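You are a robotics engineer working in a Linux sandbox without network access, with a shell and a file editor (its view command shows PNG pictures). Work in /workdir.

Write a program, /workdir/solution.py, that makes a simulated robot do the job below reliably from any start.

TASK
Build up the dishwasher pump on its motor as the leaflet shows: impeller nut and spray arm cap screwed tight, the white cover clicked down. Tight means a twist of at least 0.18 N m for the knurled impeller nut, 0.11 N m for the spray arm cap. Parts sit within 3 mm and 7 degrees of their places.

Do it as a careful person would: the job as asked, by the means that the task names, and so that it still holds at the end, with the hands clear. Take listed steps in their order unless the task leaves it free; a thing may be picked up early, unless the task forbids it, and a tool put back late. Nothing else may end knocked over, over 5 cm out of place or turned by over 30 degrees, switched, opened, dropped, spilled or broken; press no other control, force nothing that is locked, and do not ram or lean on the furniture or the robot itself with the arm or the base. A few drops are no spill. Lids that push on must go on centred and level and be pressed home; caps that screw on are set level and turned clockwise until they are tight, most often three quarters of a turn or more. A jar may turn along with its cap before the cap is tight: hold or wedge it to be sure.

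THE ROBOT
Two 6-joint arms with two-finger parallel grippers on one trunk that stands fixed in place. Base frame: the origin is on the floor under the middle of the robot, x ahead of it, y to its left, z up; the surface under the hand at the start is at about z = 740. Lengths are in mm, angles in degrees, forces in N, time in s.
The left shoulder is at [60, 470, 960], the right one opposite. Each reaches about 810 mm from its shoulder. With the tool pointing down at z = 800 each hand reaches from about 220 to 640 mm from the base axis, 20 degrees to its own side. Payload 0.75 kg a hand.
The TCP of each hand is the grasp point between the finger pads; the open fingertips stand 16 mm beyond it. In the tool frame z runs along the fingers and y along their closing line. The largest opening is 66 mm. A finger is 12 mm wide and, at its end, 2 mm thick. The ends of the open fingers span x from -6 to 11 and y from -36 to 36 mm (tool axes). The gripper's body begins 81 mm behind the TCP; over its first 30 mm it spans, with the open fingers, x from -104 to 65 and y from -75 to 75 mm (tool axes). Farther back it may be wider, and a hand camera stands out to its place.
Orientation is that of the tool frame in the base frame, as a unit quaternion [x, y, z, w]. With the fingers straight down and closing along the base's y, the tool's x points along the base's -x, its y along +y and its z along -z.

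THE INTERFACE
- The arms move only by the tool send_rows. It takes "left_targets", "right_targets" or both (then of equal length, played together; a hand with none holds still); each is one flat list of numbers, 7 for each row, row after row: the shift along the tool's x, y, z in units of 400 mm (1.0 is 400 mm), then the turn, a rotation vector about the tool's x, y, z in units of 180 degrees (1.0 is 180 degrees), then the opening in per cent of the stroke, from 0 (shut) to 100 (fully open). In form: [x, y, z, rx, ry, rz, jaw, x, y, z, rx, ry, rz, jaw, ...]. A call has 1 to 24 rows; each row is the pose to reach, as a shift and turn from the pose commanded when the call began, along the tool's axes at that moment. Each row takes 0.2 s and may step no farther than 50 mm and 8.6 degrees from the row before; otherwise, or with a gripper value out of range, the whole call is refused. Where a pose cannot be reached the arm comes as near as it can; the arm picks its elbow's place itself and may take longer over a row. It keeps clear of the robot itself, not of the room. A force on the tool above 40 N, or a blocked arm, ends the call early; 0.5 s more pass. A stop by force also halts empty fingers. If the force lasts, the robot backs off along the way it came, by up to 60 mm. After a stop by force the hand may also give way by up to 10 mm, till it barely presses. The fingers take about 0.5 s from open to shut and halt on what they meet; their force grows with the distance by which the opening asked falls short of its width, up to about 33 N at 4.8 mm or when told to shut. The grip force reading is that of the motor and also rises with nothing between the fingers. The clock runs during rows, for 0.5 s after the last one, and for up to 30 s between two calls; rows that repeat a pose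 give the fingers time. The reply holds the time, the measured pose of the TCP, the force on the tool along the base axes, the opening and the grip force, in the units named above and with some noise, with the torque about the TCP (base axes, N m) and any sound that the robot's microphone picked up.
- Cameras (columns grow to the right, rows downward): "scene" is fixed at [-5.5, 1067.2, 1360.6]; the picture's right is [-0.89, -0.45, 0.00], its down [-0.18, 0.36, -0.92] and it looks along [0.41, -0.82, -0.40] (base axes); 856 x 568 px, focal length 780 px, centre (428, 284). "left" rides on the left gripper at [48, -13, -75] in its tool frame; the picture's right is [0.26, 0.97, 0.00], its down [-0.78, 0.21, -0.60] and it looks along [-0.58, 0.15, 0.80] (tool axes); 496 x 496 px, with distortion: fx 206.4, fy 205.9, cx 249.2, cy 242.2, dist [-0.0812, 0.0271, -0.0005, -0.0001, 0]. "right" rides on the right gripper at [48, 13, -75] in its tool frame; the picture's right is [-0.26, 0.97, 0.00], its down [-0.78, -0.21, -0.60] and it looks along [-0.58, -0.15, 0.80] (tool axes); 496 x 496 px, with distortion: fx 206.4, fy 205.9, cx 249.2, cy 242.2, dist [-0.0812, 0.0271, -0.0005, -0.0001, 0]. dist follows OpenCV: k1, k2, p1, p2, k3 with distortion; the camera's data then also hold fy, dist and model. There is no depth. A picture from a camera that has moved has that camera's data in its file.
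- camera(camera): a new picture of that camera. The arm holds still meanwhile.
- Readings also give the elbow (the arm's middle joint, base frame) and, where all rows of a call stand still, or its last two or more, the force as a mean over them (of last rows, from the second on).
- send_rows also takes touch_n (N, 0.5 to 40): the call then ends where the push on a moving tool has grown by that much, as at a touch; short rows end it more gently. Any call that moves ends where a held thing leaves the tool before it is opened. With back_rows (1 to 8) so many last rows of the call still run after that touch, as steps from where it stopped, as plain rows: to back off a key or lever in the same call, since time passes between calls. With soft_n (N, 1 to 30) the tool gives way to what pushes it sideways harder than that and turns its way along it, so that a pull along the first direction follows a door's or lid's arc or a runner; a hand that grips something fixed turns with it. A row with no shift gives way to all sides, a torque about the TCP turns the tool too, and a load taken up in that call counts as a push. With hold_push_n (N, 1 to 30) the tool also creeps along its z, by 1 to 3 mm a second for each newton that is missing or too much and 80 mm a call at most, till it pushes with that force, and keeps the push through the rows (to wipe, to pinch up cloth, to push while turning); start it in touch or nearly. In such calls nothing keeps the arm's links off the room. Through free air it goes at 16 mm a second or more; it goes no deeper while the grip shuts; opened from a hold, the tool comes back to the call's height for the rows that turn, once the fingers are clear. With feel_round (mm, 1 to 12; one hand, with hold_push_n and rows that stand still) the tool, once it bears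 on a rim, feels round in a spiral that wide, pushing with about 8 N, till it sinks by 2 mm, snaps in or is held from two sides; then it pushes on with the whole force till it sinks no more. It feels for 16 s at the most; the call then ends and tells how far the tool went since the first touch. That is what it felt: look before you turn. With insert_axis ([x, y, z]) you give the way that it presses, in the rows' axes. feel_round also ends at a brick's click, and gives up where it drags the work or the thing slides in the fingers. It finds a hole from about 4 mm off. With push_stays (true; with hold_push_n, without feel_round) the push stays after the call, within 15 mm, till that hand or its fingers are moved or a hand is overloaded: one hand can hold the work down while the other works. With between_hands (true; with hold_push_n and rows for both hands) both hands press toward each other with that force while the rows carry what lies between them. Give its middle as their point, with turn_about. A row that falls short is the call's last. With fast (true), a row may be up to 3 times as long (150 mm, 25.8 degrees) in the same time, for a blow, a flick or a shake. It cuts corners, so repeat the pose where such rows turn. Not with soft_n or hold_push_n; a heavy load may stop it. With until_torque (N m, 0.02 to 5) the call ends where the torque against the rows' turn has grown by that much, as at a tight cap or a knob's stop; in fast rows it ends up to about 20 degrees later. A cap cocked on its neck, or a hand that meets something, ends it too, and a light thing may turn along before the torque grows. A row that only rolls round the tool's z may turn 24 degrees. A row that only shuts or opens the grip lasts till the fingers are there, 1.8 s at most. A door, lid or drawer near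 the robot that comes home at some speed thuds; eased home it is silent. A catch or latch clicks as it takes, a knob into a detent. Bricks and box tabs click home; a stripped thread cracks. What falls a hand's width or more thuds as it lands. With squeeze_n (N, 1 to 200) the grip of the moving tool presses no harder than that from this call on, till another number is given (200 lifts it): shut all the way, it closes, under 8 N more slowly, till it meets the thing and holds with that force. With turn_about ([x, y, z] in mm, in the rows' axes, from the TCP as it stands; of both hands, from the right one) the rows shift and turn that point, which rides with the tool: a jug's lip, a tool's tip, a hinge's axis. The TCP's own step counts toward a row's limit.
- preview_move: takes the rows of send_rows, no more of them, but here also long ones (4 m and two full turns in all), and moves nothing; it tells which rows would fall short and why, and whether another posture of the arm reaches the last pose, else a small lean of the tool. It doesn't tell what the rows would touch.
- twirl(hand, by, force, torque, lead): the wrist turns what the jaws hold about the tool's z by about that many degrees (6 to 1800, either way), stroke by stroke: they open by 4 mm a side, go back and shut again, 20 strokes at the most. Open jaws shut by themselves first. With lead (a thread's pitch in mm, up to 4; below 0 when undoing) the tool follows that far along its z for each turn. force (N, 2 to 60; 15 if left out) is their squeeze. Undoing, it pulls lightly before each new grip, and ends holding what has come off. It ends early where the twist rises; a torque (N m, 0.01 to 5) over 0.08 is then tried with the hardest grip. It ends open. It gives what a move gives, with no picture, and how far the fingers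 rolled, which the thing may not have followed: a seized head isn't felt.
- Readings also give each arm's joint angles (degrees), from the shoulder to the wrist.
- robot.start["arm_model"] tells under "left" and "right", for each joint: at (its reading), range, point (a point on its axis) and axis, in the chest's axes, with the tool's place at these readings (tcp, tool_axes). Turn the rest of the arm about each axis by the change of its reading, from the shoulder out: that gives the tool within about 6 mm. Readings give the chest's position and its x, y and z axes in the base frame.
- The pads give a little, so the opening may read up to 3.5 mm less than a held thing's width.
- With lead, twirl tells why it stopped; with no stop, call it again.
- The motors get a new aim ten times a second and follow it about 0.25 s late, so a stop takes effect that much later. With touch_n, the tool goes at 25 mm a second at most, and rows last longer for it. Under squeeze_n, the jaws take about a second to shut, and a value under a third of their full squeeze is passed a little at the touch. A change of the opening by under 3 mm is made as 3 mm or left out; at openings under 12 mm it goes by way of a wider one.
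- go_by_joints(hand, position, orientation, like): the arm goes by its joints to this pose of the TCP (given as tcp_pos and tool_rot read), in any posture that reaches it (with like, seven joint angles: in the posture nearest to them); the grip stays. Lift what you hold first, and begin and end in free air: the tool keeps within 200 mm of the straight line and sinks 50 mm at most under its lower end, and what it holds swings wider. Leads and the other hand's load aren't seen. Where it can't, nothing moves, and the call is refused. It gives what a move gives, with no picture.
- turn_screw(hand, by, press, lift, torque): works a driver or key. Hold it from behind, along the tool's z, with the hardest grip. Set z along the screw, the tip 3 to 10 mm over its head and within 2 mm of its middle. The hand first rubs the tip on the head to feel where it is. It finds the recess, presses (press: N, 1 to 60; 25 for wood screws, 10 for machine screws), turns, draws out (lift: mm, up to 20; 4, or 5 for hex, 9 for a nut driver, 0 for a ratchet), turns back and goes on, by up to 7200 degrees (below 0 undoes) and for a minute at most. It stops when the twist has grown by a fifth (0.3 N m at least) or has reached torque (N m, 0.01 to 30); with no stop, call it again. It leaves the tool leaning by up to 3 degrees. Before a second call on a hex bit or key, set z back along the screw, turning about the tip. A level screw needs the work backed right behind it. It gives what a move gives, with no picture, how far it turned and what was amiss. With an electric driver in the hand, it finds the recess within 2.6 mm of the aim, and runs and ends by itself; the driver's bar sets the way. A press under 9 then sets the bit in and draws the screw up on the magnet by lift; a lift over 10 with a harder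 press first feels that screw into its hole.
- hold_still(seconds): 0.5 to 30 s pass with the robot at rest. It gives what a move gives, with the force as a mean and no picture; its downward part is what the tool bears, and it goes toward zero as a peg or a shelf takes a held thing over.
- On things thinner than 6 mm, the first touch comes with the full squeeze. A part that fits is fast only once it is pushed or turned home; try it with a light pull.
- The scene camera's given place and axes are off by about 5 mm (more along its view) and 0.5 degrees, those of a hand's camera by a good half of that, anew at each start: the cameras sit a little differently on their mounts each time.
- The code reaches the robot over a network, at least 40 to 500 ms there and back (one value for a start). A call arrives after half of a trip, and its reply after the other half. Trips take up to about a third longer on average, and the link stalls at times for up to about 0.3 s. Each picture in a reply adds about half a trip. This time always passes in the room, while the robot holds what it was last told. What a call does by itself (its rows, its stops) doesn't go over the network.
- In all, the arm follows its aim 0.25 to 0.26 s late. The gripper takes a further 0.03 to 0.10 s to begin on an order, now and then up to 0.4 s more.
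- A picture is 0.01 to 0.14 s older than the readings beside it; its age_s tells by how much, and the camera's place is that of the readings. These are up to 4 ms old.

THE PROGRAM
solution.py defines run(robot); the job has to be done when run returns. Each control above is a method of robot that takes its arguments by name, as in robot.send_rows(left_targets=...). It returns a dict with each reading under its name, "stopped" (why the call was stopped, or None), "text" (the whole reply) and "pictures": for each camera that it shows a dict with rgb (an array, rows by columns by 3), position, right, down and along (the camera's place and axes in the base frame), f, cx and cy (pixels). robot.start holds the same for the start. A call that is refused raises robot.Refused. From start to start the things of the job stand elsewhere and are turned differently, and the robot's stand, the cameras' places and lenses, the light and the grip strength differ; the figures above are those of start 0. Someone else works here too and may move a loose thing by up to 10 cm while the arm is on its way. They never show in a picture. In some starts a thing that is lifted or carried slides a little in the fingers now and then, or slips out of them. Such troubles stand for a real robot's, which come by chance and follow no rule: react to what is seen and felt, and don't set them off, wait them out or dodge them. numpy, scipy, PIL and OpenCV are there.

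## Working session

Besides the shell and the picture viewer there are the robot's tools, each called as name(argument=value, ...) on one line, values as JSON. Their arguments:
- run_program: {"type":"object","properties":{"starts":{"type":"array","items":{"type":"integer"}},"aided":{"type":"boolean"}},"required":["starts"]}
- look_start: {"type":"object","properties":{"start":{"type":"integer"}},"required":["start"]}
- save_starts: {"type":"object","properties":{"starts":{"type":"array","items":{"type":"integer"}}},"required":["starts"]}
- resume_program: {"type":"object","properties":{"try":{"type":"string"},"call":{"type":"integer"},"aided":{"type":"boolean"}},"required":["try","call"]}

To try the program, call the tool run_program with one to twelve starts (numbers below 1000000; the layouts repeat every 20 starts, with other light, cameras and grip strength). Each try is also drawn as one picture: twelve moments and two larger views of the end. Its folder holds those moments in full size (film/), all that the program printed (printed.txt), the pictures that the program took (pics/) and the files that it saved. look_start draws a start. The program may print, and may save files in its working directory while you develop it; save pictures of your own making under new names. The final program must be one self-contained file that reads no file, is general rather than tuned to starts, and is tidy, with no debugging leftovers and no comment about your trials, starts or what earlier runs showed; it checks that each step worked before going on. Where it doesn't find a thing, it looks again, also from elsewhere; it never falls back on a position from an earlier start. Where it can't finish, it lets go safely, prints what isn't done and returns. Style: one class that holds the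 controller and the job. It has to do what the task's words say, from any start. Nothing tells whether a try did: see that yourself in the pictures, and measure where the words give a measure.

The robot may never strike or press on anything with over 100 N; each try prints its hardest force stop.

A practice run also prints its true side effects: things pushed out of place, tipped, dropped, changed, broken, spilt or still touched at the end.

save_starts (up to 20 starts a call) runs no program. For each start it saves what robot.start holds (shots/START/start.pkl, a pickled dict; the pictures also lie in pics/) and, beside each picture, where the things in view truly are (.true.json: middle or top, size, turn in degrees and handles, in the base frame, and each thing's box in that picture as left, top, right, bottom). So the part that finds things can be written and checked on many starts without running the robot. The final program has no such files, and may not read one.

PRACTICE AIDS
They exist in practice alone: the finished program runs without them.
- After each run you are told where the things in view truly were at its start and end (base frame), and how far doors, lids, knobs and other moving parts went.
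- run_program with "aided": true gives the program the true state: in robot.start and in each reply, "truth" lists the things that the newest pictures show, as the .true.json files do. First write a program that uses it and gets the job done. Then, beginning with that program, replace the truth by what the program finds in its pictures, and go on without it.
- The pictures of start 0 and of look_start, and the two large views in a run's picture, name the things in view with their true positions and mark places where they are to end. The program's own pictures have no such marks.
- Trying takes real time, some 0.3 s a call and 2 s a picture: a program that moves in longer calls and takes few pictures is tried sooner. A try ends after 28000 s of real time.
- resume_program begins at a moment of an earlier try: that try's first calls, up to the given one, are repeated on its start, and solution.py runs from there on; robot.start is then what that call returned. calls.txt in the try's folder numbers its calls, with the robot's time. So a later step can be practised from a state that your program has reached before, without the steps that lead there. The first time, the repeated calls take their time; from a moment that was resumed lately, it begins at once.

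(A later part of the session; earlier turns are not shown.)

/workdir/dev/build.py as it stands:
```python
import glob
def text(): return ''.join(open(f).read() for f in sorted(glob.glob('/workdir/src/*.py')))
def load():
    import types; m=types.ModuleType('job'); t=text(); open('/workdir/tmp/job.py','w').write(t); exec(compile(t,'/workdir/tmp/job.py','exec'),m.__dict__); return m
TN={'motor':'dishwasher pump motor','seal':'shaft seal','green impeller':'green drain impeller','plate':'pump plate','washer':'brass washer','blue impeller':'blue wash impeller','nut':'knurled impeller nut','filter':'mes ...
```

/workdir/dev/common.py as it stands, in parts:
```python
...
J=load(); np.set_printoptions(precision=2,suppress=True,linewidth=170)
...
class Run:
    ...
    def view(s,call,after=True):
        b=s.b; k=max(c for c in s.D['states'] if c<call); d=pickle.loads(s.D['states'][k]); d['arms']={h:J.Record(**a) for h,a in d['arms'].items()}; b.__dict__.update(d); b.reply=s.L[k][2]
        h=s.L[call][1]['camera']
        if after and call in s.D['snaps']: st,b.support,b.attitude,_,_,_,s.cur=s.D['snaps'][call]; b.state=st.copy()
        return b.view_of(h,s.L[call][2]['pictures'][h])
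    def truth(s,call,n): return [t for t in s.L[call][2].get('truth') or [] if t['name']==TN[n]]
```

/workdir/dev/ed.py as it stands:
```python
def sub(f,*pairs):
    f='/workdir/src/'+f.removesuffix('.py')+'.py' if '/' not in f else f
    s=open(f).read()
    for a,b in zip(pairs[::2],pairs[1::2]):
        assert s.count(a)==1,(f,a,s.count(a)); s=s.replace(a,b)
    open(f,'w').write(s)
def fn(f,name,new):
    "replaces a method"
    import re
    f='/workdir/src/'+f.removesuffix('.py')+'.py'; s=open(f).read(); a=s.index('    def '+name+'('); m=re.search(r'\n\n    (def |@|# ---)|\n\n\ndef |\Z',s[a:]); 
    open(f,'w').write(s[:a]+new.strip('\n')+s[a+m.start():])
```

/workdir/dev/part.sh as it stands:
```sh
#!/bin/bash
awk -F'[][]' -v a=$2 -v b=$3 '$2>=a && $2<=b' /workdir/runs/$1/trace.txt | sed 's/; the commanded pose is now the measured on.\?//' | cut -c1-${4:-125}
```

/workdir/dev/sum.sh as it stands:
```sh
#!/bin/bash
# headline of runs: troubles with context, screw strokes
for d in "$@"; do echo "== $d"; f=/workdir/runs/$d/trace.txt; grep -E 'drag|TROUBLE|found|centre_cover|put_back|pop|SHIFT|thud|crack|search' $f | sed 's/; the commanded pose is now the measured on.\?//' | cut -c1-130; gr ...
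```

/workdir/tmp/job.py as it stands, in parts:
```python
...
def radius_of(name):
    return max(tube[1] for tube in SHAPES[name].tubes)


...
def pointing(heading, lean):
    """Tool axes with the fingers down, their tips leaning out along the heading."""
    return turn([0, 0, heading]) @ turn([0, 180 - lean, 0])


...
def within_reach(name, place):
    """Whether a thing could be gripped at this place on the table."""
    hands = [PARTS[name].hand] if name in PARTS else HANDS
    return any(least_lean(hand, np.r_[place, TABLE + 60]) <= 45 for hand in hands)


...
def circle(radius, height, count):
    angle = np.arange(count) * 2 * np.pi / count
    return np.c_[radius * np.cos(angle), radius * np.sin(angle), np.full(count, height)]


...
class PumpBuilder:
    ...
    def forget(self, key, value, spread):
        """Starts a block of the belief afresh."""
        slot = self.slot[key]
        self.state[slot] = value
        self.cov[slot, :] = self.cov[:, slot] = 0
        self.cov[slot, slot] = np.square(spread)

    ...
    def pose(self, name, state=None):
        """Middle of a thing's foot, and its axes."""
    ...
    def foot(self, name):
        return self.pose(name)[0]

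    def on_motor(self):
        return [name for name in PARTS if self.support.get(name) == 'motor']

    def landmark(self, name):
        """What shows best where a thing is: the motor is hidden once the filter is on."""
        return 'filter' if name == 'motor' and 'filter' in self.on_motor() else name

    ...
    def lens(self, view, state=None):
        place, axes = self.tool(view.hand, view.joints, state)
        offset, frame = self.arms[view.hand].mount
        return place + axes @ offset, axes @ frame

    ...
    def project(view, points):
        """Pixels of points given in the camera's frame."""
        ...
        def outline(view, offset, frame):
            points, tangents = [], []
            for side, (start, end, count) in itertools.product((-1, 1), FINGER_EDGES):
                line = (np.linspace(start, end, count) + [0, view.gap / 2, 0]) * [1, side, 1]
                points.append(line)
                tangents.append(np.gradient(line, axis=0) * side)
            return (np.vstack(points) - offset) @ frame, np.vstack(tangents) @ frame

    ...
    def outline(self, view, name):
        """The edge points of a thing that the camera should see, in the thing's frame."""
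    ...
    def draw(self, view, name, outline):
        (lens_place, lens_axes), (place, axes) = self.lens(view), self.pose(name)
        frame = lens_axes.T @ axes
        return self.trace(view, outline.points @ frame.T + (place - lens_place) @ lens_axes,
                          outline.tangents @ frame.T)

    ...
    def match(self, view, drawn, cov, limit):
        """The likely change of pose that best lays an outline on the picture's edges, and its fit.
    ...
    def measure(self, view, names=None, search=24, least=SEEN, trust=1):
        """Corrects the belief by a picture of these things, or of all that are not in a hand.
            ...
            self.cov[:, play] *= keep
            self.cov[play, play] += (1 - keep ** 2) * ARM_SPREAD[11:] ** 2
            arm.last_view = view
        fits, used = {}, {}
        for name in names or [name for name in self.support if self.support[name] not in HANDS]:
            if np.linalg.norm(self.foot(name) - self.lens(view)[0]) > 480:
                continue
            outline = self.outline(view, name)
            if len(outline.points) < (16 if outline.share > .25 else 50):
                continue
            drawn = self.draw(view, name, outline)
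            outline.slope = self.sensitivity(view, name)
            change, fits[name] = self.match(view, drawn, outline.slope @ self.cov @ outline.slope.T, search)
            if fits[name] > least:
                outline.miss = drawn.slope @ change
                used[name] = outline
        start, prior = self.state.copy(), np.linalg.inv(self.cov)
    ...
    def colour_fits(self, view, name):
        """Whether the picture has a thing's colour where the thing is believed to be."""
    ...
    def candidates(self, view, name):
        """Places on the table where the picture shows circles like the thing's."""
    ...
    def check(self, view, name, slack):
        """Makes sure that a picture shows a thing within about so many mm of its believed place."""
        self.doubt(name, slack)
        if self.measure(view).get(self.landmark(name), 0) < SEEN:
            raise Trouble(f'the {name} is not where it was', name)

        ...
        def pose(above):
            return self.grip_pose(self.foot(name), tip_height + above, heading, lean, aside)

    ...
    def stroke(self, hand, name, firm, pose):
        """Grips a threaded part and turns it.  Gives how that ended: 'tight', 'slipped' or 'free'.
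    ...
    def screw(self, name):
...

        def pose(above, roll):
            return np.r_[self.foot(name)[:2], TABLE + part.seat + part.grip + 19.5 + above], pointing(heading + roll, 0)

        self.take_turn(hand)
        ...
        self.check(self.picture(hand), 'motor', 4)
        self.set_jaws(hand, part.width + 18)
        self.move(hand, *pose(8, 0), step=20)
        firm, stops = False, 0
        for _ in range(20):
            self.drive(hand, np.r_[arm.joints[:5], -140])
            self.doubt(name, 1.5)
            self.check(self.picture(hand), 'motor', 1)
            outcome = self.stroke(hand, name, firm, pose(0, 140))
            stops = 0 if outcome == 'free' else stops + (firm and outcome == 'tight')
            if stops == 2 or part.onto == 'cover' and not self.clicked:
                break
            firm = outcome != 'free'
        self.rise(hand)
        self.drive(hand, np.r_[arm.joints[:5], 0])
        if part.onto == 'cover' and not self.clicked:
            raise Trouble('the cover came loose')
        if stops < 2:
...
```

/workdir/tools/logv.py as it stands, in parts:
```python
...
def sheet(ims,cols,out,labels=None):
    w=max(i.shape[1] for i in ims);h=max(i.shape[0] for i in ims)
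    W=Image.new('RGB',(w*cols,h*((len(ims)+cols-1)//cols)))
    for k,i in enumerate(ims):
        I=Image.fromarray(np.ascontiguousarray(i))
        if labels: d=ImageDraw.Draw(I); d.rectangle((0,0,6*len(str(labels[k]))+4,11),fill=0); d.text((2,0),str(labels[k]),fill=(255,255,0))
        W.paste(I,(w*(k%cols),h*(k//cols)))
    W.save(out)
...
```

run_program(starts=[111,116,1,63], aided=true)

```text
start 111: the program ran to its end; ended at 1078 s after 1002 calls; force stops 0; side effects: none; picture: runs/065_start111/film.png
truly, at the start (base frame, mm): dishwasher pump motor middle [530.0, -110.0, 801.0], turned -76.0 degrees; shaft seal middle [362.0, 51.0, 748.0], turned -90.0 degrees; green drain impeller middle [425.0, 131.0, 758.0], turned 130.0 degrees; pump plate middle [364.0, 248.0, 750.0], turned 57.0 degrees; brass washer middle [432.0, 51.0, 748.0], turned -90.0 degrees; blue wash impeller middle [517.0, 82.0, 754.0], turned -90.0 degrees; mesh filter middle [546.0, 232.0, 766.0], turned -90.0 degrees; red bearing ring middle [450.0, -295.0, 748.0], turned -90.0 degrees; red bearing ring middle [386.0, -406.0, 748.0], turned 164.0 degrees; spray arm middle [478.0, -481.0, 753.0], turned 0.0 degrees; knurled impeller nut middle [597.0, 82.0, 750.0], turned -90.0 degrees; pump cover middle [559.0, -336.0, 795.0], turned -90.0 degrees; spray arm cap middle [369.0, -335.0, 757.0], turned -90.0 degrees; wide pump tray middle [477.0, 166.0, 746.0], turned -90.0 degrees; spray arm tray middle [479.0, -396.0, 746.0], turned -90.0 degrees
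truly, at the end (base frame, mm): dishwasher pump motor middle [343.0, -69.0, 801.0], turned -140.0 degrees; pump plate middle [343.0, -70.0, 816.0], turned 41.0 degrees; blue wash impeller middle [343.0, -70.0, 842.0], turned -115.0 degrees; mesh filter middle [342.0, -70.0, 809.0], turned -127.0 degrees; red bearing ring middle [343.0, -70.0, 876.0], turned -60.0 degrees; red bearing ring middle [343.0, -70.0, 902.0], turned -142.0 degrees; spray arm middle [343.0, -70.0, 889.0], turned 15.0 degrees; knurled impeller nut middle [343.0, -69.0, 858.0], turned -142.0 degrees; pump cover middle [343.0, -69.0, 865.0], turned -50.0 degrees; spray arm cap middle [343.0, -69.0, 920.0], turned -54.0 degrees; spray arm tray middle [479.0, -396.0, 746.0], turned -90.0 degrees; wide pump tray middle [477.0, 166.0, 746.0], turned -90.0 degrees; nylon bearing ring middle [605.0, 555.0, 744.0], turned -90.0 degrees
191 plate: the plate is not where it was
The pump is built up.
calls 1003 clock 1077.9 cpu 51

start 116: the program ran to its end; ended at 1294 s after 1025 calls; force stops 0; side effects: none; picture: runs/065_start116/film.png
truly, at the start (base frame, mm): dishwasher pump motor middle [459.0, 42.0, 801.0], turned 72.0 degrees; shaft seal middle [360.0, 207.0, 748.0], turned -90.0 degrees; green drain impeller middle [416.0, 283.0, 758.0], turned 28.0 degrees; pump plate middle [368.0, 400.0, 750.0], turned 180.0 degrees; brass washer middle [430.0, 207.0, 748.0], turned -90.0 degrees; blue wash impeller middle [515.0, 237.0, 754.0], turned -90.0 degrees; mesh filter middle [545.0, 387.0, 766.0], turned -90.0 degrees; red bearing ring middle [442.0, -130.0, 748.0], turned -91.0 degrees; red bearing ring middle [414.0, -249.0, 748.0], turned -75.0 degrees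; spray arm middle [469.0, -315.0, 753.0], turned -1.0 degrees; knurled impeller nut middle [595.0, 237.0, 750.0], turned -90.0 degrees; pump cover middle [551.0, -171.0, 795.0], turned -91.0 degrees; spray arm cap middle [361.0, -168.0, 757.0], turned -91.0 degrees; spray arm tray middle [470.0, -230.0, 746.0], turned -91.0 degrees; wide pump tray middle [475.0, 322.0, 746.0], turned -90.0 degrees
truly, at the end (base frame, mm): dishwasher pump motor middle [340.0, 20.0, 801.0], turned 103.0 degrees; mesh filter middle [341.0, 20.0, 809.0], turned -140.0 degrees; red bearing ring middle [340.0, 20.0, 902.0], turned -171.0 degrees; red bearing ring middle [341.0, 20.0, 876.0], turned -46.0 degrees; spray arm middle [340.0, 20.0, 889.0], turned 12.0 degrees; pump cover middle [340.0, 20.0, 865.0], turned -62.0 degrees; spray arm cap middle [340.0, 20.0, 920.0], turned -76.0 degrees; wide pump tray middle [475.0, 322.0, 746.0], turned -90.0 degrees; spray arm tray middle [470.0, -230.0, 746.0], turned -91.0 degrees; ginger tin middle [435.0, -685.0, 778.0], turned -95.0 degrees; nutmeg tin middle [515.0, -685.0, 778.0], turned -84.0 degrees
194 plate: stopped (left hand): the held thing left the tool; the commanded pose is now the measured one
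531 nut: stopped (left hand): the held thing left the tool; the commanded pose is now the measured one
The pump is built up.
calls 1026 clock 1293.5 cpu 51

start 1: the program ran to its end; ended at 1104 s after 973 calls; force stops 0; side effects: none; picture: runs/065_start1/film.png
truly, at the start (base frame, mm): dishwasher pump motor middle [593.0, 70.0, 801.0], turned -84.0 degrees; shaft seal middle [410.0, 207.0, 748.0], turned -90.0 degrees; green drain impeller middle [420.0, 287.0, 758.0], turned -90.0 degrees; pump plate middle [447.0, 389.0, 750.0], turned -70.0 degrees; brass washer middle [480.0, 207.0, 748.0], turned -90.0 degrees; blue wash impeller middle [565.0, 237.0, 754.0], turned -90.0 degrees; mesh filter middle [595.0, 387.0, 766.0], turned -90.0 degrees; red bearing ring middle [503.0, -133.0, 748.0], turned -97.0 degrees; red bearing ring middle [409.0, -240.0, 748.0], turned 59.0 degrees; spray arm middle [511.0, -321.0, 753.0], turned -7.0 degrees; knurled impeller nut middle [645.0, 237.0, 750.0], turned -90.0 degrees; pump cover middle [607.0, -186.0, 795.0], turned -97.0 degrees; spray arm cap middle [419.0, -164.0, 757.0], turned -97.0 degrees; spray arm tray middle [521.0, -236.0, 746.0], turned -97.0 degrees; wide pump tray middle [525.0, 322.0, 746.0], turned -90.0 degrees
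truly, at the end (base frame, mm): dishwasher pump motor middle [388.0, 48.0, 801.0], turned -66.0 degrees; mesh filter middle [388.0, 48.0, 809.0], turned -127.0 degrees; red bearing ring middle [388.0, 48.0, 876.0], turned -77.0 degrees; red bearing ring middle [388.0, 48.0, 902.0], turned 72.0 degrees; spray arm middle [388.0, 48.0, 889.0], turned 15.0 degrees; pump cover middle [388.0, 48.0, 865.0], turned -67.0 degrees; spray arm cap middle [388.0, 48.0, 920.0], turned -78.0 degrees; wide pump tray middle [525.0, 322.0, 746.0], turned -90.0 degrees; spray arm tray middle [521.0, -236.0, 746.0], turned -97.0 degrees; ginger tin middle [485.0, -685.0, 778.0], turned -95.0 degrees; nutmeg tin middle [565.0, -685.0, 778.0], turned -84.0 degrees
506 filter: the filter is not where it was
The pump is built up.
calls 974 clock 1103.7 cpu 51

start 63: the program ran to its end; ended at 1117 s after 996 calls; force stops 0; side effects: none; picture: runs/065_start63/film.png
truly, at the start (base frame, mm): dishwasher pump motor middle [474.0, 49.0, 801.0], turned 25.0 degrees; shaft seal middle [310.0, 207.0, 748.0], turned -90.0 degrees; green drain impeller middle [308.0, 295.0, 758.0], turned -109.0 degrees; pump plate middle [340.0, 411.0, 750.0], turned 39.0 degrees; brass washer middle [380.0, 207.0, 748.0], turned -90.0 degrees; blue wash impeller middle [465.0, 237.0, 754.0], turned -90.0 degrees; mesh filter middle [495.0, 387.0, 766.0], turned -90.0 degrees; red bearing ring middle [395.0, -127.0, 748.0], turned -90.0 degrees; red bearing ring middle [421.0, -409.0, 744.0], turned 161.0 degrees; spray arm middle [425.0, -312.0, 753.0], turned 0.0 degrees; knurled impeller nut middle [545.0, 237.0, 750.0], turned -90.0 degrees; pump cover middle [505.0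, -167.0, 795.0], turned -90.0 degrees; spray arm cap middle [315.0, -167.0, 757.0], turned -90.0 degrees; spray arm tray middle [425.0, -227.0, 746.0], turned -90.0 degrees; wide pump tray middle [425.0, 322.0, 746.0], turned -90.0 degrees; pump leaflet middle [720.0, 48.0, 873.0], turned -90.0 degrees
truly, at the end (base frame, mm): dishwasher pump motor middle [338.0, 17.0, 801.0], turned 63.0 degrees; mesh filter middle [338.0, 16.0, 809.0], turned -141.0 degrees; red bearing ring middle [338.0, 17.0, 876.0], turned -76.0 degrees; red bearing ring middle [338.0, 16.0, 902.0], turned 133.0 degrees; spray arm middle [338.0, 16.0, 889.0], turned 15.0 degrees; pump cover middle [338.0, 17.0, 865.0], turned -64.0 degrees; spray arm cap middle [338.0, 17.0, 920.0], turned -94.0 degrees; wide pump tray middle [425.0, 322.0, 746.0], turned -90.0 degrees; spray arm tray middle [425.0, -227.0, 746.0], turned -90.0 degrees; ginger tin middle [385.0, -685.0, 778.0], turned -95.0 degrees; nutmeg tin middle [465.0, -685.0, 778.0], turned -84.0 degrees; moving label middle [605.0, -665.0, 815.0], turned -90.0 degrees; swivel spout middle [650.0, 605.0, 792.0], turned -90.0 degrees
The pump is built up.
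calls 997 clock 1116.7 cpu 51
```

```bash
cd /workdir; dev/sum.sh 065_start111 065_start116 065_start1 065_start63 | grep -v SHIFT; dev/part.sh 065_start116 186 204;  dev/part.sh 065_start116 500 560
```

```text
== 065_start111
[32] drag [ 531.5 -111.3  740. ] -> [342.5 -72.1 740. ]
[191] TROUBLE the plate is not where it was
[193] search plate
[195] found 71.3 242.9 3.9 t0.0 (70 244 4 t0)
287:-43 287:32 287:104 288:177 287:-109 287:-37 288:41 184:-133 18:-138 5:-140 2:-141 5:-142 287:19 288:94 288:165 223:-40 19:-47 3:-50 5:-54 1:-54 0:-54 
== 065_start116
[31] drag [459.1  38.8 740. ] -> [336.   18.8 740. ]
[194] TROUBLE stopped (left hand): the held thing left the tool
[200] search plate
[204] found 33.0 385.0 4.0 t0.0 (29 385 4 t0)
[531] TROUBLE stopped (left hand): the held thing left the tool
288:-57 287:18 288:90 288:167 288:-123 288:-43 288:28 199:-162 26:-164 39:-165 5:-165 6:-165 18:-166 6:-165 6:-164 5:-164 6:-164 27:-163 5:-164 5:-164 288:-5 287:72 287:144 221:-66 3:-68 5:-73 2:-76 0:-76 
== 065_start1
[31] drag [594.5  66.9 740. ] -> [386.5  46.3 740. ]
[506] TROUBLE the filter is not where it was
[508] search filter
[510] found 117.5 313.1 4.1 t0.1 (116 313 4 t0)
287:-47 287:25 287:97 288:173 287:-114 287:-37 287:31 191:-149 14:-150 3:-150 15:-151 5:-152 287:-4 257:114 228:-95 288:-21 46:-66 4:-70 5:-75 3:-78 0:-78 
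== 065_start63
[31] drag [474.1  52.6 740. ] -> [334.3  20.3 740. ]
288:-56 288:20 288:108 288:-179 288:-101 287:-27 287:49 212:-146 5:-146 1:-147 4:-146 2:-146 287:-5 287:79 288:154 239:-84 3:-87 5:-92 2:-93 2:-94 
[186]   31.0 380.8 4.2 t0.0 (27 381 4 t0) .76 m.00 g54.0 Fz0
[190]    shut 32.2 tool miss [ 0.5  0.8 -0.1] F [0.9, -0.6, -0.5]
[193]   31.2 382.5 39.1 t0.3 (27 383 39 t0) .70 m.00 g32.2 Fz-2
[194]   STOP stopped (left hand): the held thing left the tool []
[194] TROUBLE stopped (left hand): the held thing left the tool
[200] search plate
[204]   33.0 385.0 4.0 t0.0 (29 385 4 t0) .73 m.00 g66.0 Fz-2
[204] found 33.0 385.0 4.0 t0.0 (29 385 4 t0)
[204] pick plate 1
[204] close_on left head -12 lean 8
[500]   -0.8 -0.8 113.9 t1.6 (0 0 112 t0) .57 m.70 g43.6 Fz-1
[504]    shut 24.4 tool miss [-0.4 -0.2  0.5] F [0.1, 1.0, -0.8]
[506]   STOP stopped in row 20 (left hand): the held thing left the tool []
[506]    stroke 39 T [-0.06, -0.06, -0.01] F [-0.9, 1.8, -0.2] [-13.3 -10.7 133.2] gap 0.0 yaw -165.0
[510]   -0.9 -0.8 113.9 t1.3 (0 0 112 t0) .56 m.70 g43.6 Fz0
[514]    shut 24.4 tool miss [-0.4 -0.3  0.1] F [0.8, -3.1, -0.3]
[516]   STOP stopped in row 4 (left hand): the torque grew by the amount asked []
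[516]    stroke 5 T [0.04, -0.04, -0.14] F [2.1, -3.6, 0.8] [ -1.9  -2.3 133. ] gap 24.4 yaw -165.0
[518]    stroke 6 T [0.18, -0.02, 0.07] F [0.4, -4.4, 2.1] [ -3.   -3.4 133.2] gap 23.8 yaw -165.0
[522]   -0.8 -0.7 113.9 t1.6 (0 0 112 t0) .58 m.69 g43.8 Fz-1
[526]    shut 24.4 tool miss [-0.4 -0.9  0.3] F [0.7, -1.6, 0.7]
[528]   STOP stopped in row 11 (left hand): the torque grew by the amount asked []
[528]    stroke 18 T [0.04, -0.01, 0.12] F [0.3, -0.6, -0.1] [ -4.   -4.9 133.3] gap 23.2 yaw -166.0
[530]    stroke 6 T [0.1, -0.35, -0.02] F [-3.7, -0.4, -0.1] [-12.1 -11.7 134.5] gap 0.0 yaw -165.0
[531]   STOP stopped (left hand): the held thing left the tool []
[531] TROUBLE stopped (left hand): the held thing left the tool
[536] screw nut
[543]   -0.7 0.0 112.7 t1.4 (0 0 112 t0) .59 m.67 g66.0 Fz0
[549]   -0.7 -0.1 112.9 t2.2 (0 0 112 t0) .57 m.72 g43.0 Fz-0
[552]    shut 24.4 tool miss [-0.4 -0.6  0.3] F [0.2, -1.8, -0.2]
[554]   STOP stopped in row 3 (left hand): the torque grew by the amount asked []
[554]    stroke 6 T [-0.04, 0.1, -0.08] F [3.6, -5.5, -0.6] [ -2.2  -4.5 134. ] gap 22.4 yaw -164.0
[558]   -0.6 -0.2 113.2 t2.2 (0 0 112 t0) .59 m.72 g43.2 Fz1
```

```bash
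cd /workdir
dev/part.sh 064_start124 940 1113 140
```

```text
[942]   131.1 -329.0 4.7 t0.0 (131 -329 4 t0) .72 m.00 g65.9 Fz2
[942] close_on right head 1 lean 27
[948]   130.9 -328.8 4.7 t0.0 (131 -329 4 t0) .75 m.00 g65.9 Fz1
[951]   130.9 -329.0 4.7 t0.0 (131 -329 4 t0) .62 m.00 g65.9 Fz1
[956]    shut 49.2 tool miss [ 1.2 -0.8  0.2] F [-1.2, 0.1, 0.3]
[959]   130.4 -330.3 36.6 t0.2 (131 -331 35 t0) .62 m.00 g49.2 Fz-3
[959] blade 1.3793655229899358
[963]   STOP  ['heard: thud']
[964] DROP spray arm from [ 129.6 -329.6  158.8]
[964] TROUBLE dropped
[969] search spray arm
[974]   129.7 -331.2 4.0 t0.0 (130 -332 4 t0) .68 m.00 g65.7 Fz-1
[974] found 129.7 -331.2 4.0 t0.0 (130 -332 4 t0)
[974] LIES spray arm ([527.0, -273.0, 753.0], [744.0, 762.0], 0)
[974] pick spray arm 1
[977]   129.4 -331.2 4.5 t0.3 (130 -332 4 t0) .70 m.00 g65.7 Fz2
[977] close_on right head 2 lean 27
[983]   129.3 -330.9 4.9 t0.5 (130 -332 4 t0) .73 m.00 g65.7 Fz0
[986]   129.7 -331.1 4.6 t0.6 (130 -332 4 t0) .63 m.00 g65.7 Fz1
[993]    shut 49.2 tool miss [-0.6 -0.4 -0.4] F [0.0, 0.2, 0.1]
[996]   128.5 -332.9 37.5 t0.2 (129 -334 36 t0) .62 m.00 g49.2 Fz-4
[996] blade 1.7241820462517659
[1004]   -1.5 0.9 195.2 t0.4 (-1 0 193 t1) .60 m.86 g49.2 Fz-2
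[1006]   0.6 -0.4 183.0 t0.6 (1 -1 180 t1) .64 m.86 g49.2 Fz-0 ->185
[1008]   0.2 0.3 179.6 t0.3 (0 -1 178 t1) .63 m.81 g49.2 Fz-1 ->179
[1008] TROUBLE the motor is not where it was
[1009] put_back spray arm
[1031] search motor
[1041]   397.2 57.1 0.0 t0.0 (397 59 0 t0) .58 m.78 g65.9 Fz-1
[1041] found 397.2 57.1 0.0 t0.0 (397 59 0 t0)
[1041] LIES motor ([397.0, 59.0, 801.0], [740.0, 863.0], 0)
[1041] search spray arm
[1049]   131.8 -330.9 4.0 t0.0 (132 -331 4 t0) .69 m.00 g65.9 Fz-1
[1049] found 131.8 -330.9 4.0 t0.0 (132 -331 4 t0)
[1049] LIES spray arm ([529.0, -272.0, 753.0], [744.0, 762.0], 0)
[1049] pick spray arm 2
[1052]   131.8 -330.9 4.3 t0.1 (132 -331 4 t0) .73 m.00 g65.9 Fz2
[1052] close_on right head 2 lean 27
[1058]   131.8 -330.8 4.7 t0.5 (132 -331 4 t0) .73 m.00 g65.9 Fz0
[1061]   131.8 -330.6 4.6 t0.5 (132 -331 4 t0) .63 m.00 g65.9 Fz0
[1066]    shut 49.2 tool miss [ 1.2 -0.2  0.2] F [0.8, 1.2, 0.0]
[1069]   132.1 -330.9 38.7 t0.1 (133 -331 38 t0) .60 m.00 g49.2 Fz-4
[1069] blade 1.6998111800129259
[1077]   -0.3 0.6 195.7 t0.3 (0 0 194 t0) .59 m.80 g49.2 Fz-2
[1079]   -0.7 0.7 183.5 t0.3 (0 0 182 t0) .60 m.83 g49.2 Fz0 ->185
[1081]   -0.6 0.3 175.2 t0.3 (0 -1 174 t1) .57 m.85 g49.2 Fz0 ->179
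[1083]   -0.1 0.5 174.7 t0.3 (0 -1 174 t0) .58 m.76 g49.2 Fz0 ->174
[1083] TROUBLE the motor is not where it was
[1084] put_back spray arm
```

```bash
cd /workdir && cat dev/show.py; rm -f tmp/s.png; export OMP_NUM_THREADS=1; python3 dev/show.py 064_start124 1008,1083
```

```text
from common import *
R=Run(sys.argv[1]); ims=[]; lab=[]; raw='raw' in sys.argv
for c in [int(a) for a in sys.argv[2:] if a.isdigit()]:
    v=R.view(c); b=R.b; names=[n for n in b.support if np.linalg.norm(b.foot(n)-b.lens(v)[0])<300]
    im=overlay(b,v,[] if raw else names,2)[:860]; im=((im/255.)**.75*255).astype(np.uint8)
    ims.append(cv2.resize(im[::-1,::-1],None,fx=.66,fy=.66,interpolation=cv2.INTER_AREA)); lab.append(c)
sheet(ims,min(3,len(ims)),'/workdir/tmp/s.png',lab)Traceback (most recent call last):
  File "/workdir/dev/show.py", line 7, in <module>
    sheet(ims,min(3,len(ims)),'/workdir/tmp/s.png',lab)
    ~~~~~^^^^^^^^^^^^^^^^^^^^^^^^^^^^^^^^^^^^^^^^^^^^^^
  File "/workdir/tools/logv.py", line 7, in sheet
    w=max(i.shape[1] for i in ims);h=max(i.shape[0] for i in ims)
ValueError: max() iterable argument is empty
```

```bash
cd /workdir && rm -f tmp/s.png; export OMP_NUM_THREADS=1; python3 dev/show.py 064_start124 1004 1008 1083; cat dev/common.py
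```

```text
import sys; sys.path[:0]=['/workdir/dev','/workdir/tools']
from build import *; from logv import *; import time, types, cv2
J=load(); np.set_printoptions(precision=2,suppress=True,linewidth=170)
def survey(s):
    P=rec(f'017_start{s}'); S=pickle.load(open(f'/workdir/runs/017_start{s}/rec.pkl','rb'))[0][2]
    b=J.PumpBuilder(types.SimpleNamespace(start=S)); V=[]; T={}
    for p in P:
        b.reply=p['last']; V.append(b.view_of(p['hand'],p))
        for t in p['truth'] or []: T[(t['name'],tuple(t['centre']))]=t
    for h in J.HANDS: b.calibrate_mount([v for v in V if v.hand==h][:3])
    G={n:[np.r_[t['centre'][:2],t['foot_top_z'][0],t['yaw']] for t in T.values() if t['name']==TN[n]] for n in TN}
    return b,V,G
def overlay(b,v,names,scale=2,poses=None):
    im=cv2.resize(np.clip(v.image,0,255).astype(np.uint8),None,fx=scale,fy=scale,interpolation=cv2.INTER_CUBIC)
    for n in names:
        o=b.outline(v,n)
        if len(o.points):
            for u in b.draw(v,n,o).pixels: cv2.circle(im,tuple((((u+.5)*scale-.5)*16).astype(int)),12,(255,0,255),-1,cv2.LINE_AA,4)
    return im
def crop(b,v,n,size=300,marks=True,pose=None,pad=1.15):
    o=b.outline(v,n)
    if len(o.points)<3: return np.zeros((size,size,3),np.uint8)
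    uv=b.draw(v,n,o).pixels; lo=uv.min(0);hi=uv.max(0);c=(lo+hi)/2;s=max(hi-lo)/2*pad+5; k=size/(2*s); org=c-s
    M=np.array([[1/k,0,org[0]-.5+.5/k],[0,1/k,org[1]-.5+.5/k]])
    im=cv2.warpAffine(np.clip(v.image,0,255).astype(np.uint8),M,(size,size),flags=cv2.INTER_CUBIC|cv2.WARP_INVERSE_MAP)
    if J.SHAPES[n].colour=='black': im=((im/255.)**.6*255).astype(np.uint8)
    if marks:
        for u in uv: cv2.circle(im,tuple((((u-org+.5)*k-.5)*16).astype(int)),14,(255,0,255),-1,cv2.LINE_AA,4)
    return im[::-1,::-1]
class Run:
    def __init__(s,run):
        s.L=pickle.load(open(f'/workdir/runs/{run}/rec.pkl','rb')); s.D=pickle.load(open(f'/workdir/runs/{run}/dbg.pkl','rb'))
        s.b=J.PumpBuilder.__new__(J.PumpBuilder)
    def view(s,call,after=True):
        b=s.b; k=max(c for c in s.D['states'] if c<call); d=pickle.loads(s.D['states'][k]); d['arms']={h:J.Record(**a) for h,a in d['arms'].items()}; b.__dict__.update(d); b.reply=s.L[k][2]
        h=s.L[call][1]['camera']
        if after and call in s.D['snaps']: st,b.support,b.attitude,_,_,_,s.cur=s.D['snaps'][call]; b.state=st.copy()
        return b.view_of(h,s.L[call][2]['pictures'][h])
    def truth(s,call,n): return [t for t in s.L[call][2].get('truth') or [] if t['name']==TN[n]]
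```

View /workdir/tmp/s.png

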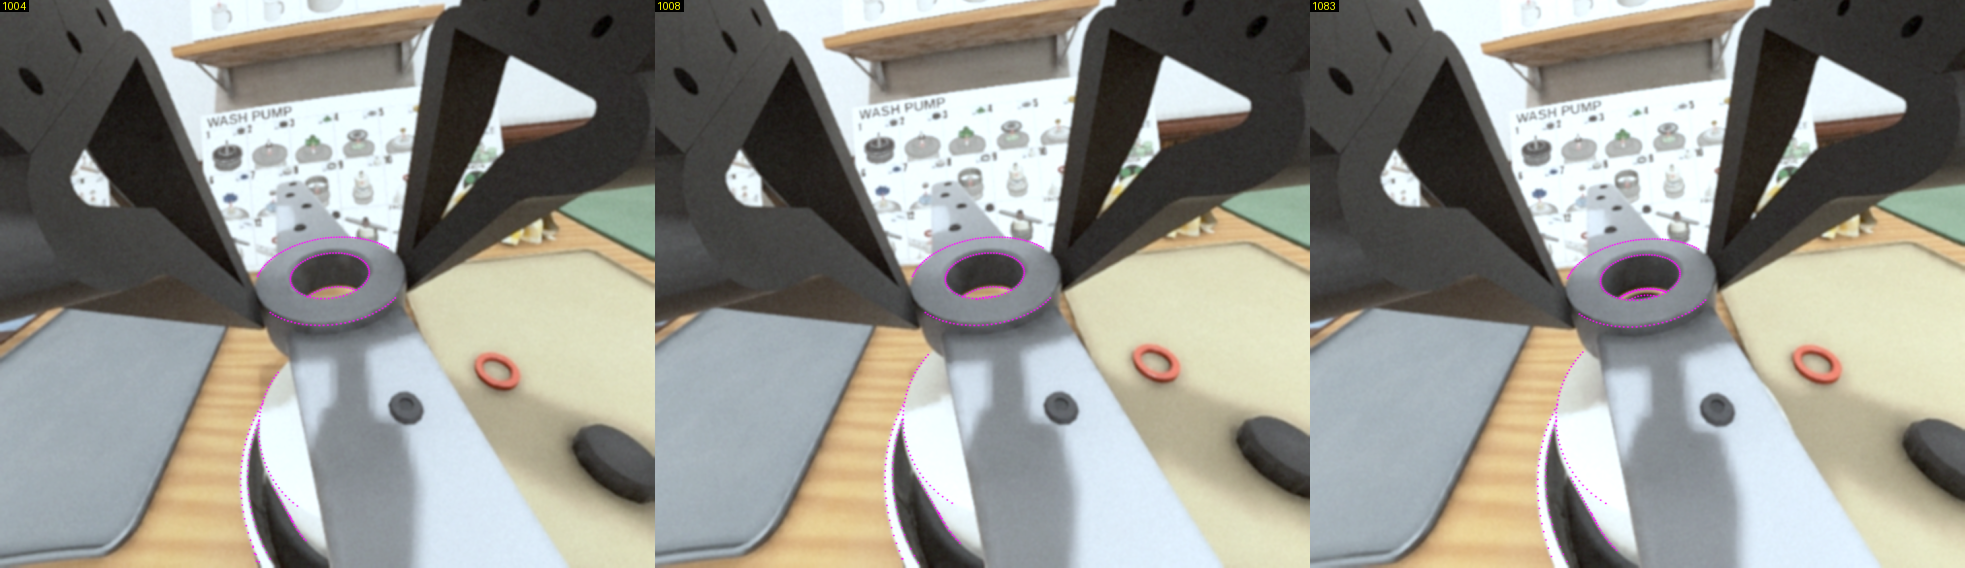

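```bash
cd /workdir/dev && export OMP_NUM_THREADS=1; cat > t36.py <<'E'
from common import *
import glob
for run in sys.argv[1:]:
    R=Run(run); out=[]
    for c,s in R.D['snaps'].items():
        if s[6]=='spray arm' and s[1].get('spray arm')=='right':
            v=R.view(c); b=R.b
            if np.hypot(*(b.foot('spray arm')-b.foot('motor'))[:2])<20:
                out.append('/'.join(str(len(b.outline(v,n).points)) for n in('motor','filter','cover')))
    print(run,*out)
E
python3 t36.py 064_start124 060_start904 057_start84 063_start921 063_start116 063_start100 063_start119
```

```text
064_start124 3/53/54 1/49/64 1/49/68 0/51/56 1/50/60 1/48/91 0/47/91
060_start904 4/73/36 4/74/61 4/82/79 4/83/65 4/85/89 4/101/115 5/108/197 5/115/240Traceback (most recent call last):
  File "/workdir/dev/t36.py", line 7, in <module>
    v=R.view(c); b=R.b
  File "/workdir/dev/common.py", line 38, in view
    return b.view_of(h,s.L[call][2]['pictures'][h])
           ~~~~~~~~~^^^^^^^^^^^^^^^^^^^^^^^^^^^^^^^
  File "/workdir/tmp/job.py", line 399, in view_of
    image = cv2.GaussianBlur((picture['rgb'] * arm.gains).astype(np.float32), (0, 0), .7)
                                               ^^^^^^^^^
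AttributeError: 'types.SimpleNamespace' object has no attribute 'gains'
```

```bash
cd /workdir/dev && export OMP_NUM_THREADS=1; python3 - <<'E'
from ed import *
sub('d_motion','''        if self.measure(view).get(self.landmark(name), 0) < SEEN:
            raise''','''        fits, marks = self.measure(view), [self.landmark(name)]
        if name == 'motor' and 'cover' in self.on_motor():
            marks.append('cover')       # the spray arm may hide the filter
        if max(fits.get(mark, 0) for mark in marks) < SEEN:
            raise''')
sub('c_vision','(16 if outline.share > .25 else 50)','(16 if outline.share > .25 else 40)')
sub('e_job','''        def pose(above, roll):
            return np.r_[self.foot(name)[:2], TABLE + part.seat + part.grip + 19.5 + above], pointing(heading + roll, 0)
''','''        def pose(above, roll, back=0):
            axes = pointing(heading + roll, 0)
            return np.r_[self.foot(name)[:2], TABLE + part.seat + part.grip + 19.5 + above] - back * axes[:, 0], axes
''','''            outcome = self.stroke(hand, name, firm, pose(0, 140))
''','''            # A long stroke needs the part on the tool's axis, a firm one in the middle of the pads.
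            outcome = self.stroke(hand, name, firm, pose(0, 140, back=2.5 * firm))
''')
E
cat > t37.py <<'E'
from common import *
ims=[];lab=[]
for run,a,b_,name in (('064_start121',385,427,'blue impeller'),('064_start123',185,229,'green impeller'),('064_start126',485,527,'nut'),('064_start128',1120,1162,'cap'),('064_start132',376,419,'blue impeller')):
    R=Run(run); k=0
    for c in range(a,b_):
        if R.L[c][0]!='camera': continue
        v=R.view(c,False); b=R.b; T=R.truth(c,name)
        if not T: continue
        p=np.array(T[0]['centre']); lp,la=b.lens(v); u=b.project(v,(p-lp)@la)
        if not(20<u[0]<476 and 20<u[1]<430) or not v.clear[int(u[1]),int(u[0])]: continue
        s=45*206/np.linalg.norm(p-lp); M=np.array([[2*s/240,0,u[0]-s],[0,2*s/240,u[1]-s]])
        ims.append(cv2.warpAffine(np.clip(v.image,0,255).astype(np.uint8),M,(240,240),flags=cv2.INTER_CUBIC|cv2.WARP_INVERSE_MAP)[::-1,::-1]); lab.append(f'{c} {np.linalg.norm(p-lp):.0f}'); k+=1
        if k==3: break
sheet(ims,6,'/workdir/tmp/s.png',lab)
E
rm -f ../tmp/s.png; python3 t37.py
```

```text
(no output)
```

View /workdir/tmp/s.png

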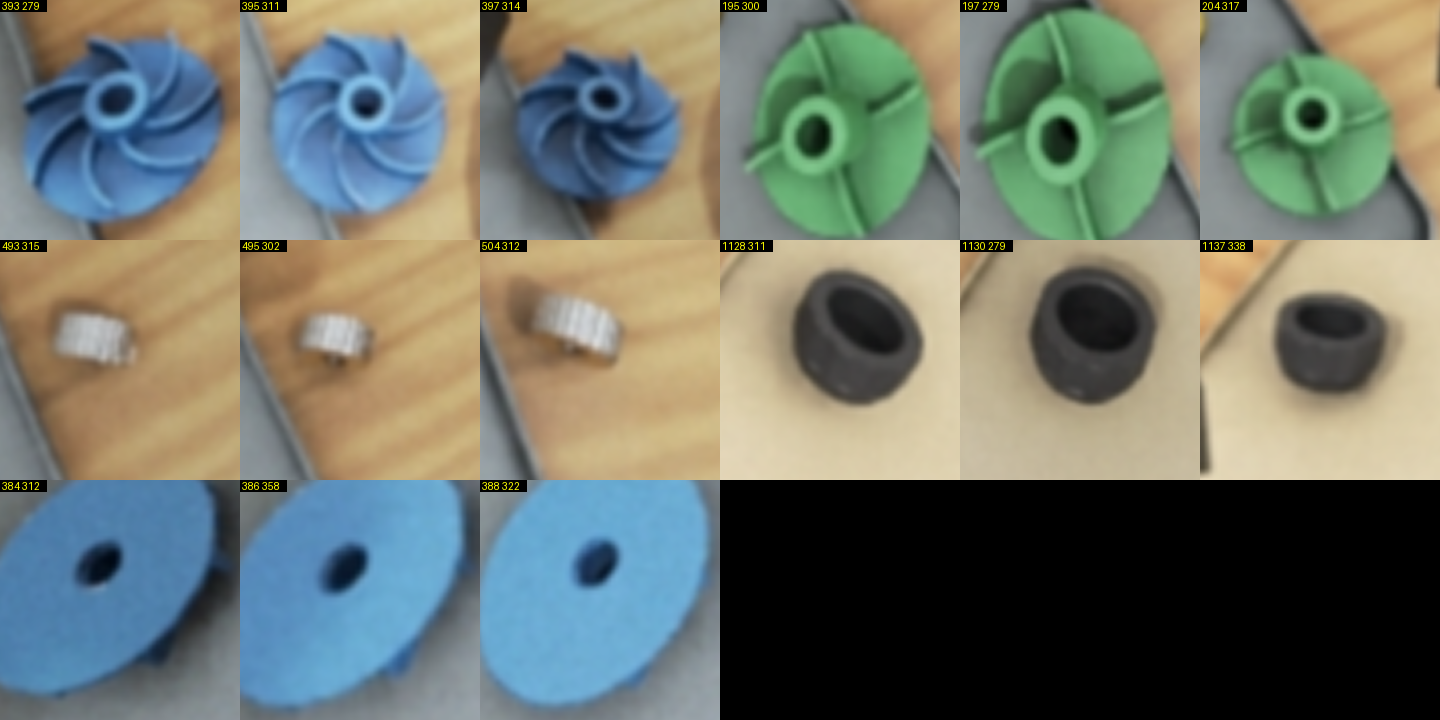

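```bash
cd /workdir/dev && export OMP_NUM_THREADS=1; cat > t38.py <<'E'
from common import *
from ed import *
def fit_leaning(self,view,name,place,T=12,n=6):
    kept=self.state.copy(),self.cov.copy(); res=[]
    for tilt in J.circle(T,0,n):
        self.state,self.cov=kept[0].copy(),kept[1].copy()
        self.support[name]='table'
        self.forget(name,[*place,J.TRAY+.15*J.radius_of(name),*tilt[:2]],[4,4,3,5,5])
        f=self.measure(view,[name],search=8,least=.2).get(name,0); res.append((f,self.state[self.slot[name]].copy()))
    self.state,self.cov=kept
    return max(res,key=lambda r:r[0])
for run,a,b_,names in (('064_start121',385,427,['blue impeller','plate','seal','washer']),('064_start123',185,229,['green impeller','seal']),('064_start128',1120,1162,['cap','upper ring','cover']),('064_start126',485,527,['nut','plate']),('064_start132',376,419,['blue impeller'])):
    R=Run(run)
    for name in names:
      out=[]; t=time.time()
      for c in range(a,b_):
        if R.L[c][0]!='camera': continue
        v=R.view(c,False); b=R.b; b.measure(v); T=R.truth(c,name); b.support.pop(name,None)
        taken=[(b.foot(o)[:2],.8*(J.radius_of(o)+J.radius_of(name))) for o in b.support if b.support[o]=='table']
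        best=(0,)
        for p in b.candidates(v,name):
            if any(np.linalg.norm(p-m)<l for m,l in taken) or not J.within_reach(name,p): continue
            b.lay(name,p,40); o=b.outline(v,name)
            if len(o.points)>=12 and o.share>.5 and b.colour_fits(v,name):
                f0=b.match(v,b.draw(v,name,o),np.diag([1,1,1,0,0,0]),2)[1]
                f,s=fit_leaning(b,v,name,p)
                if f>best[0]: best=(f,f0,o.share,s)
        if best[0]: out.append('%.2f/%.2f*%.1f@%.0f,%.0f,%.0f t%.0f'%(*best[:3],*best[3][:3],np.hypot(*best[3][3:])))
      print(run[4:],name,round(time.time()-t),'s:',' | '.join(out))
E
python3 t38.py
```

```text
start121 blue impeller 4 s: 0.66/0.38*1.0@479,139,747 t14 | 0.70/0.42*1.0@479,139,747 t12 | 0.64/0.20*1.0@483,142,745 t14 | 0.71/0.45*1.0@480,139,747 t13 | 0.71/0.46*0.7@479,139,748 t13 | 0.63/0.49*0.6@479,138,747 t13 | 0.49/0.32*1.0@480,138,745 t13 | 0.66/0.40*0.8@479,135,744 t9
start121 plate 5 s: 0.21/0.15*1.0@574,194,750 t15 | 0.20/0.16*1.0@476,233,750 t14 | 0.19/0.16*1.0@656,286,751 t12 | 0.17/0.17*1.0@388,375,751 t12 | 0.20/0.19*1.0@406,436,751 t12
start121 seal 3 s: 0.26/0.25*1.0@583,295,746 t13 | 0.25/0.12*0.8@674,462,747 t13
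start121 washer 7 s: 0.39/0.35*0.6@525,33,745 t11 | 0.38/0.37*0.7@644,111,745 t11 | 0.25/0.21*1.0@439,108,746 t12 | 0.25/0.21*1.0@533,14,746 t12 | 0.28/0.19*0.7@426,-44,747 t13 | 0.36/0.34*1.0@744,276,745 t11 | 0.26/0.19*1.0@712,367,746 t11 | 0.35/0.34*1.0@300,342,746 t11 | 0.28/0.25*1.0@614,498,746 t14 | 0.40/0.34*0.7@476,493,746 t11 | 0.25/0.22*1.0@611,495,745 t13
start123 green impeller 4 s: 0.63/0.42*1.0@318,189,748 t9 | 0.66/0.43*1.0@317,189,748 t10 | 0.63/0.46*1.0@318,187,747 t10 | 0.64/0.41*1.0@318,187,748 t10
start123 seal 4 s: 0.23/0.18*1.0@201,-3,746 t14 | 0.38/0.34*0.9@418,378,746 t12 | 0.29/0.26*1.0@683,113,744 t14 | 0.25/0.20*1.0@674,134,745 t13 | 0.24/0.17*1.0@566,465,744 t10
start128 cap 3 s: 0.54/0.44*1.0@371,-156,747 t18 | 0.55/0.36*1.0@368,-153,748 t17 | 0.45/0.36*1.0@673,-82,747 t12 | 0.55/0.44*1.0@373,-150,747 t17 | 0.41/0.36*1.0@666,-163,747 t6 | 0.47/0.42*1.0@371,-153,747 t11 | 0.43/0.34*1.0@366,-150,748 t20
start128 upper ring 5 s: 0.24/0.17*0.8@461,44,746 t12 | 0.22/0.17*1.0@463,43,746 t14 | 0.38/0.33*1.0@552,-85,747 t11 | 0.29/0.21*1.0@699,-258,747 t11 | 0.32/0.28*1.0@621,-279,747 t8 | 0.27/0.17*1.0@693,-391,746 t13 | 0.26/0.22*1.0@737,-481,746 t13 | 0.28/0.25*1.0@707,-460,745 t12
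start128 cover 7 s: 0.19/0.16*1.0@290,-151,751 t12 | 0.18/0.13*0.8@294,-154,751 t12 | 0.26/0.18*0.8@669,-82,751 t6 | 0.15/0.14*1.0@366,-304,751 t12 | 0.26/0.16*1.0@656,-169,751 t12 | 0.23/0.12*1.0@672,-161,748 t8 | 0.17/0.17*1.0@525,-381,751 t12
start126 nut 4 s: 0.30/0.28*1.0@440,158,747 t11 | 0.30/0.24*1.0@438,155,744 t14 | 0.33/0.27*0.8@438,156,747 t15 | 0.29/0.22*1.0@673,222,745 t14 | 0.34/0.28*1.0@680,209,746 t10 | 0.24/0.18*1.0@439,150,744 t14 | 0.29/0.23*1.0@666,214,744 t13 | 0.20/0.17*1.0@592,484,746 t12 | 0.25/0.23*1.0@591,488,746 t10
start126 plate 6 s: 0.28/0.20*0.7@667,222,749 t9 | 0.17/0.14*1.0@502,228,751 t12 | 0.25/0.18*0.9@663,225,750 t14 | 0.24/0.18*1.0@656,220,750 t14 | 0.23/0.15*1.0@656,213,753 t11 | 0.25/0.23*0.8@564,226,749 t9 | 0.22/0.21*1.0@655,212,751 t9 | 0.18/0.17*1.0@320,455,751 t12 | 0.19/0.15*1.0@574,228,751 t12
start132 blue impeller 4 s: 0.40/0.24*1.0@488,127,750 t4 | 0.45/0.28*1.0@483,122,752 t4 | 0.47/0.31*1.0@481,121,751 t9 | 0.45/0.32*1.0@482,119,751 t5 | 0.44/0.35*1.0@483,117,752 t5 | 0.46/0.40*0.6@481,121,750 t14
```

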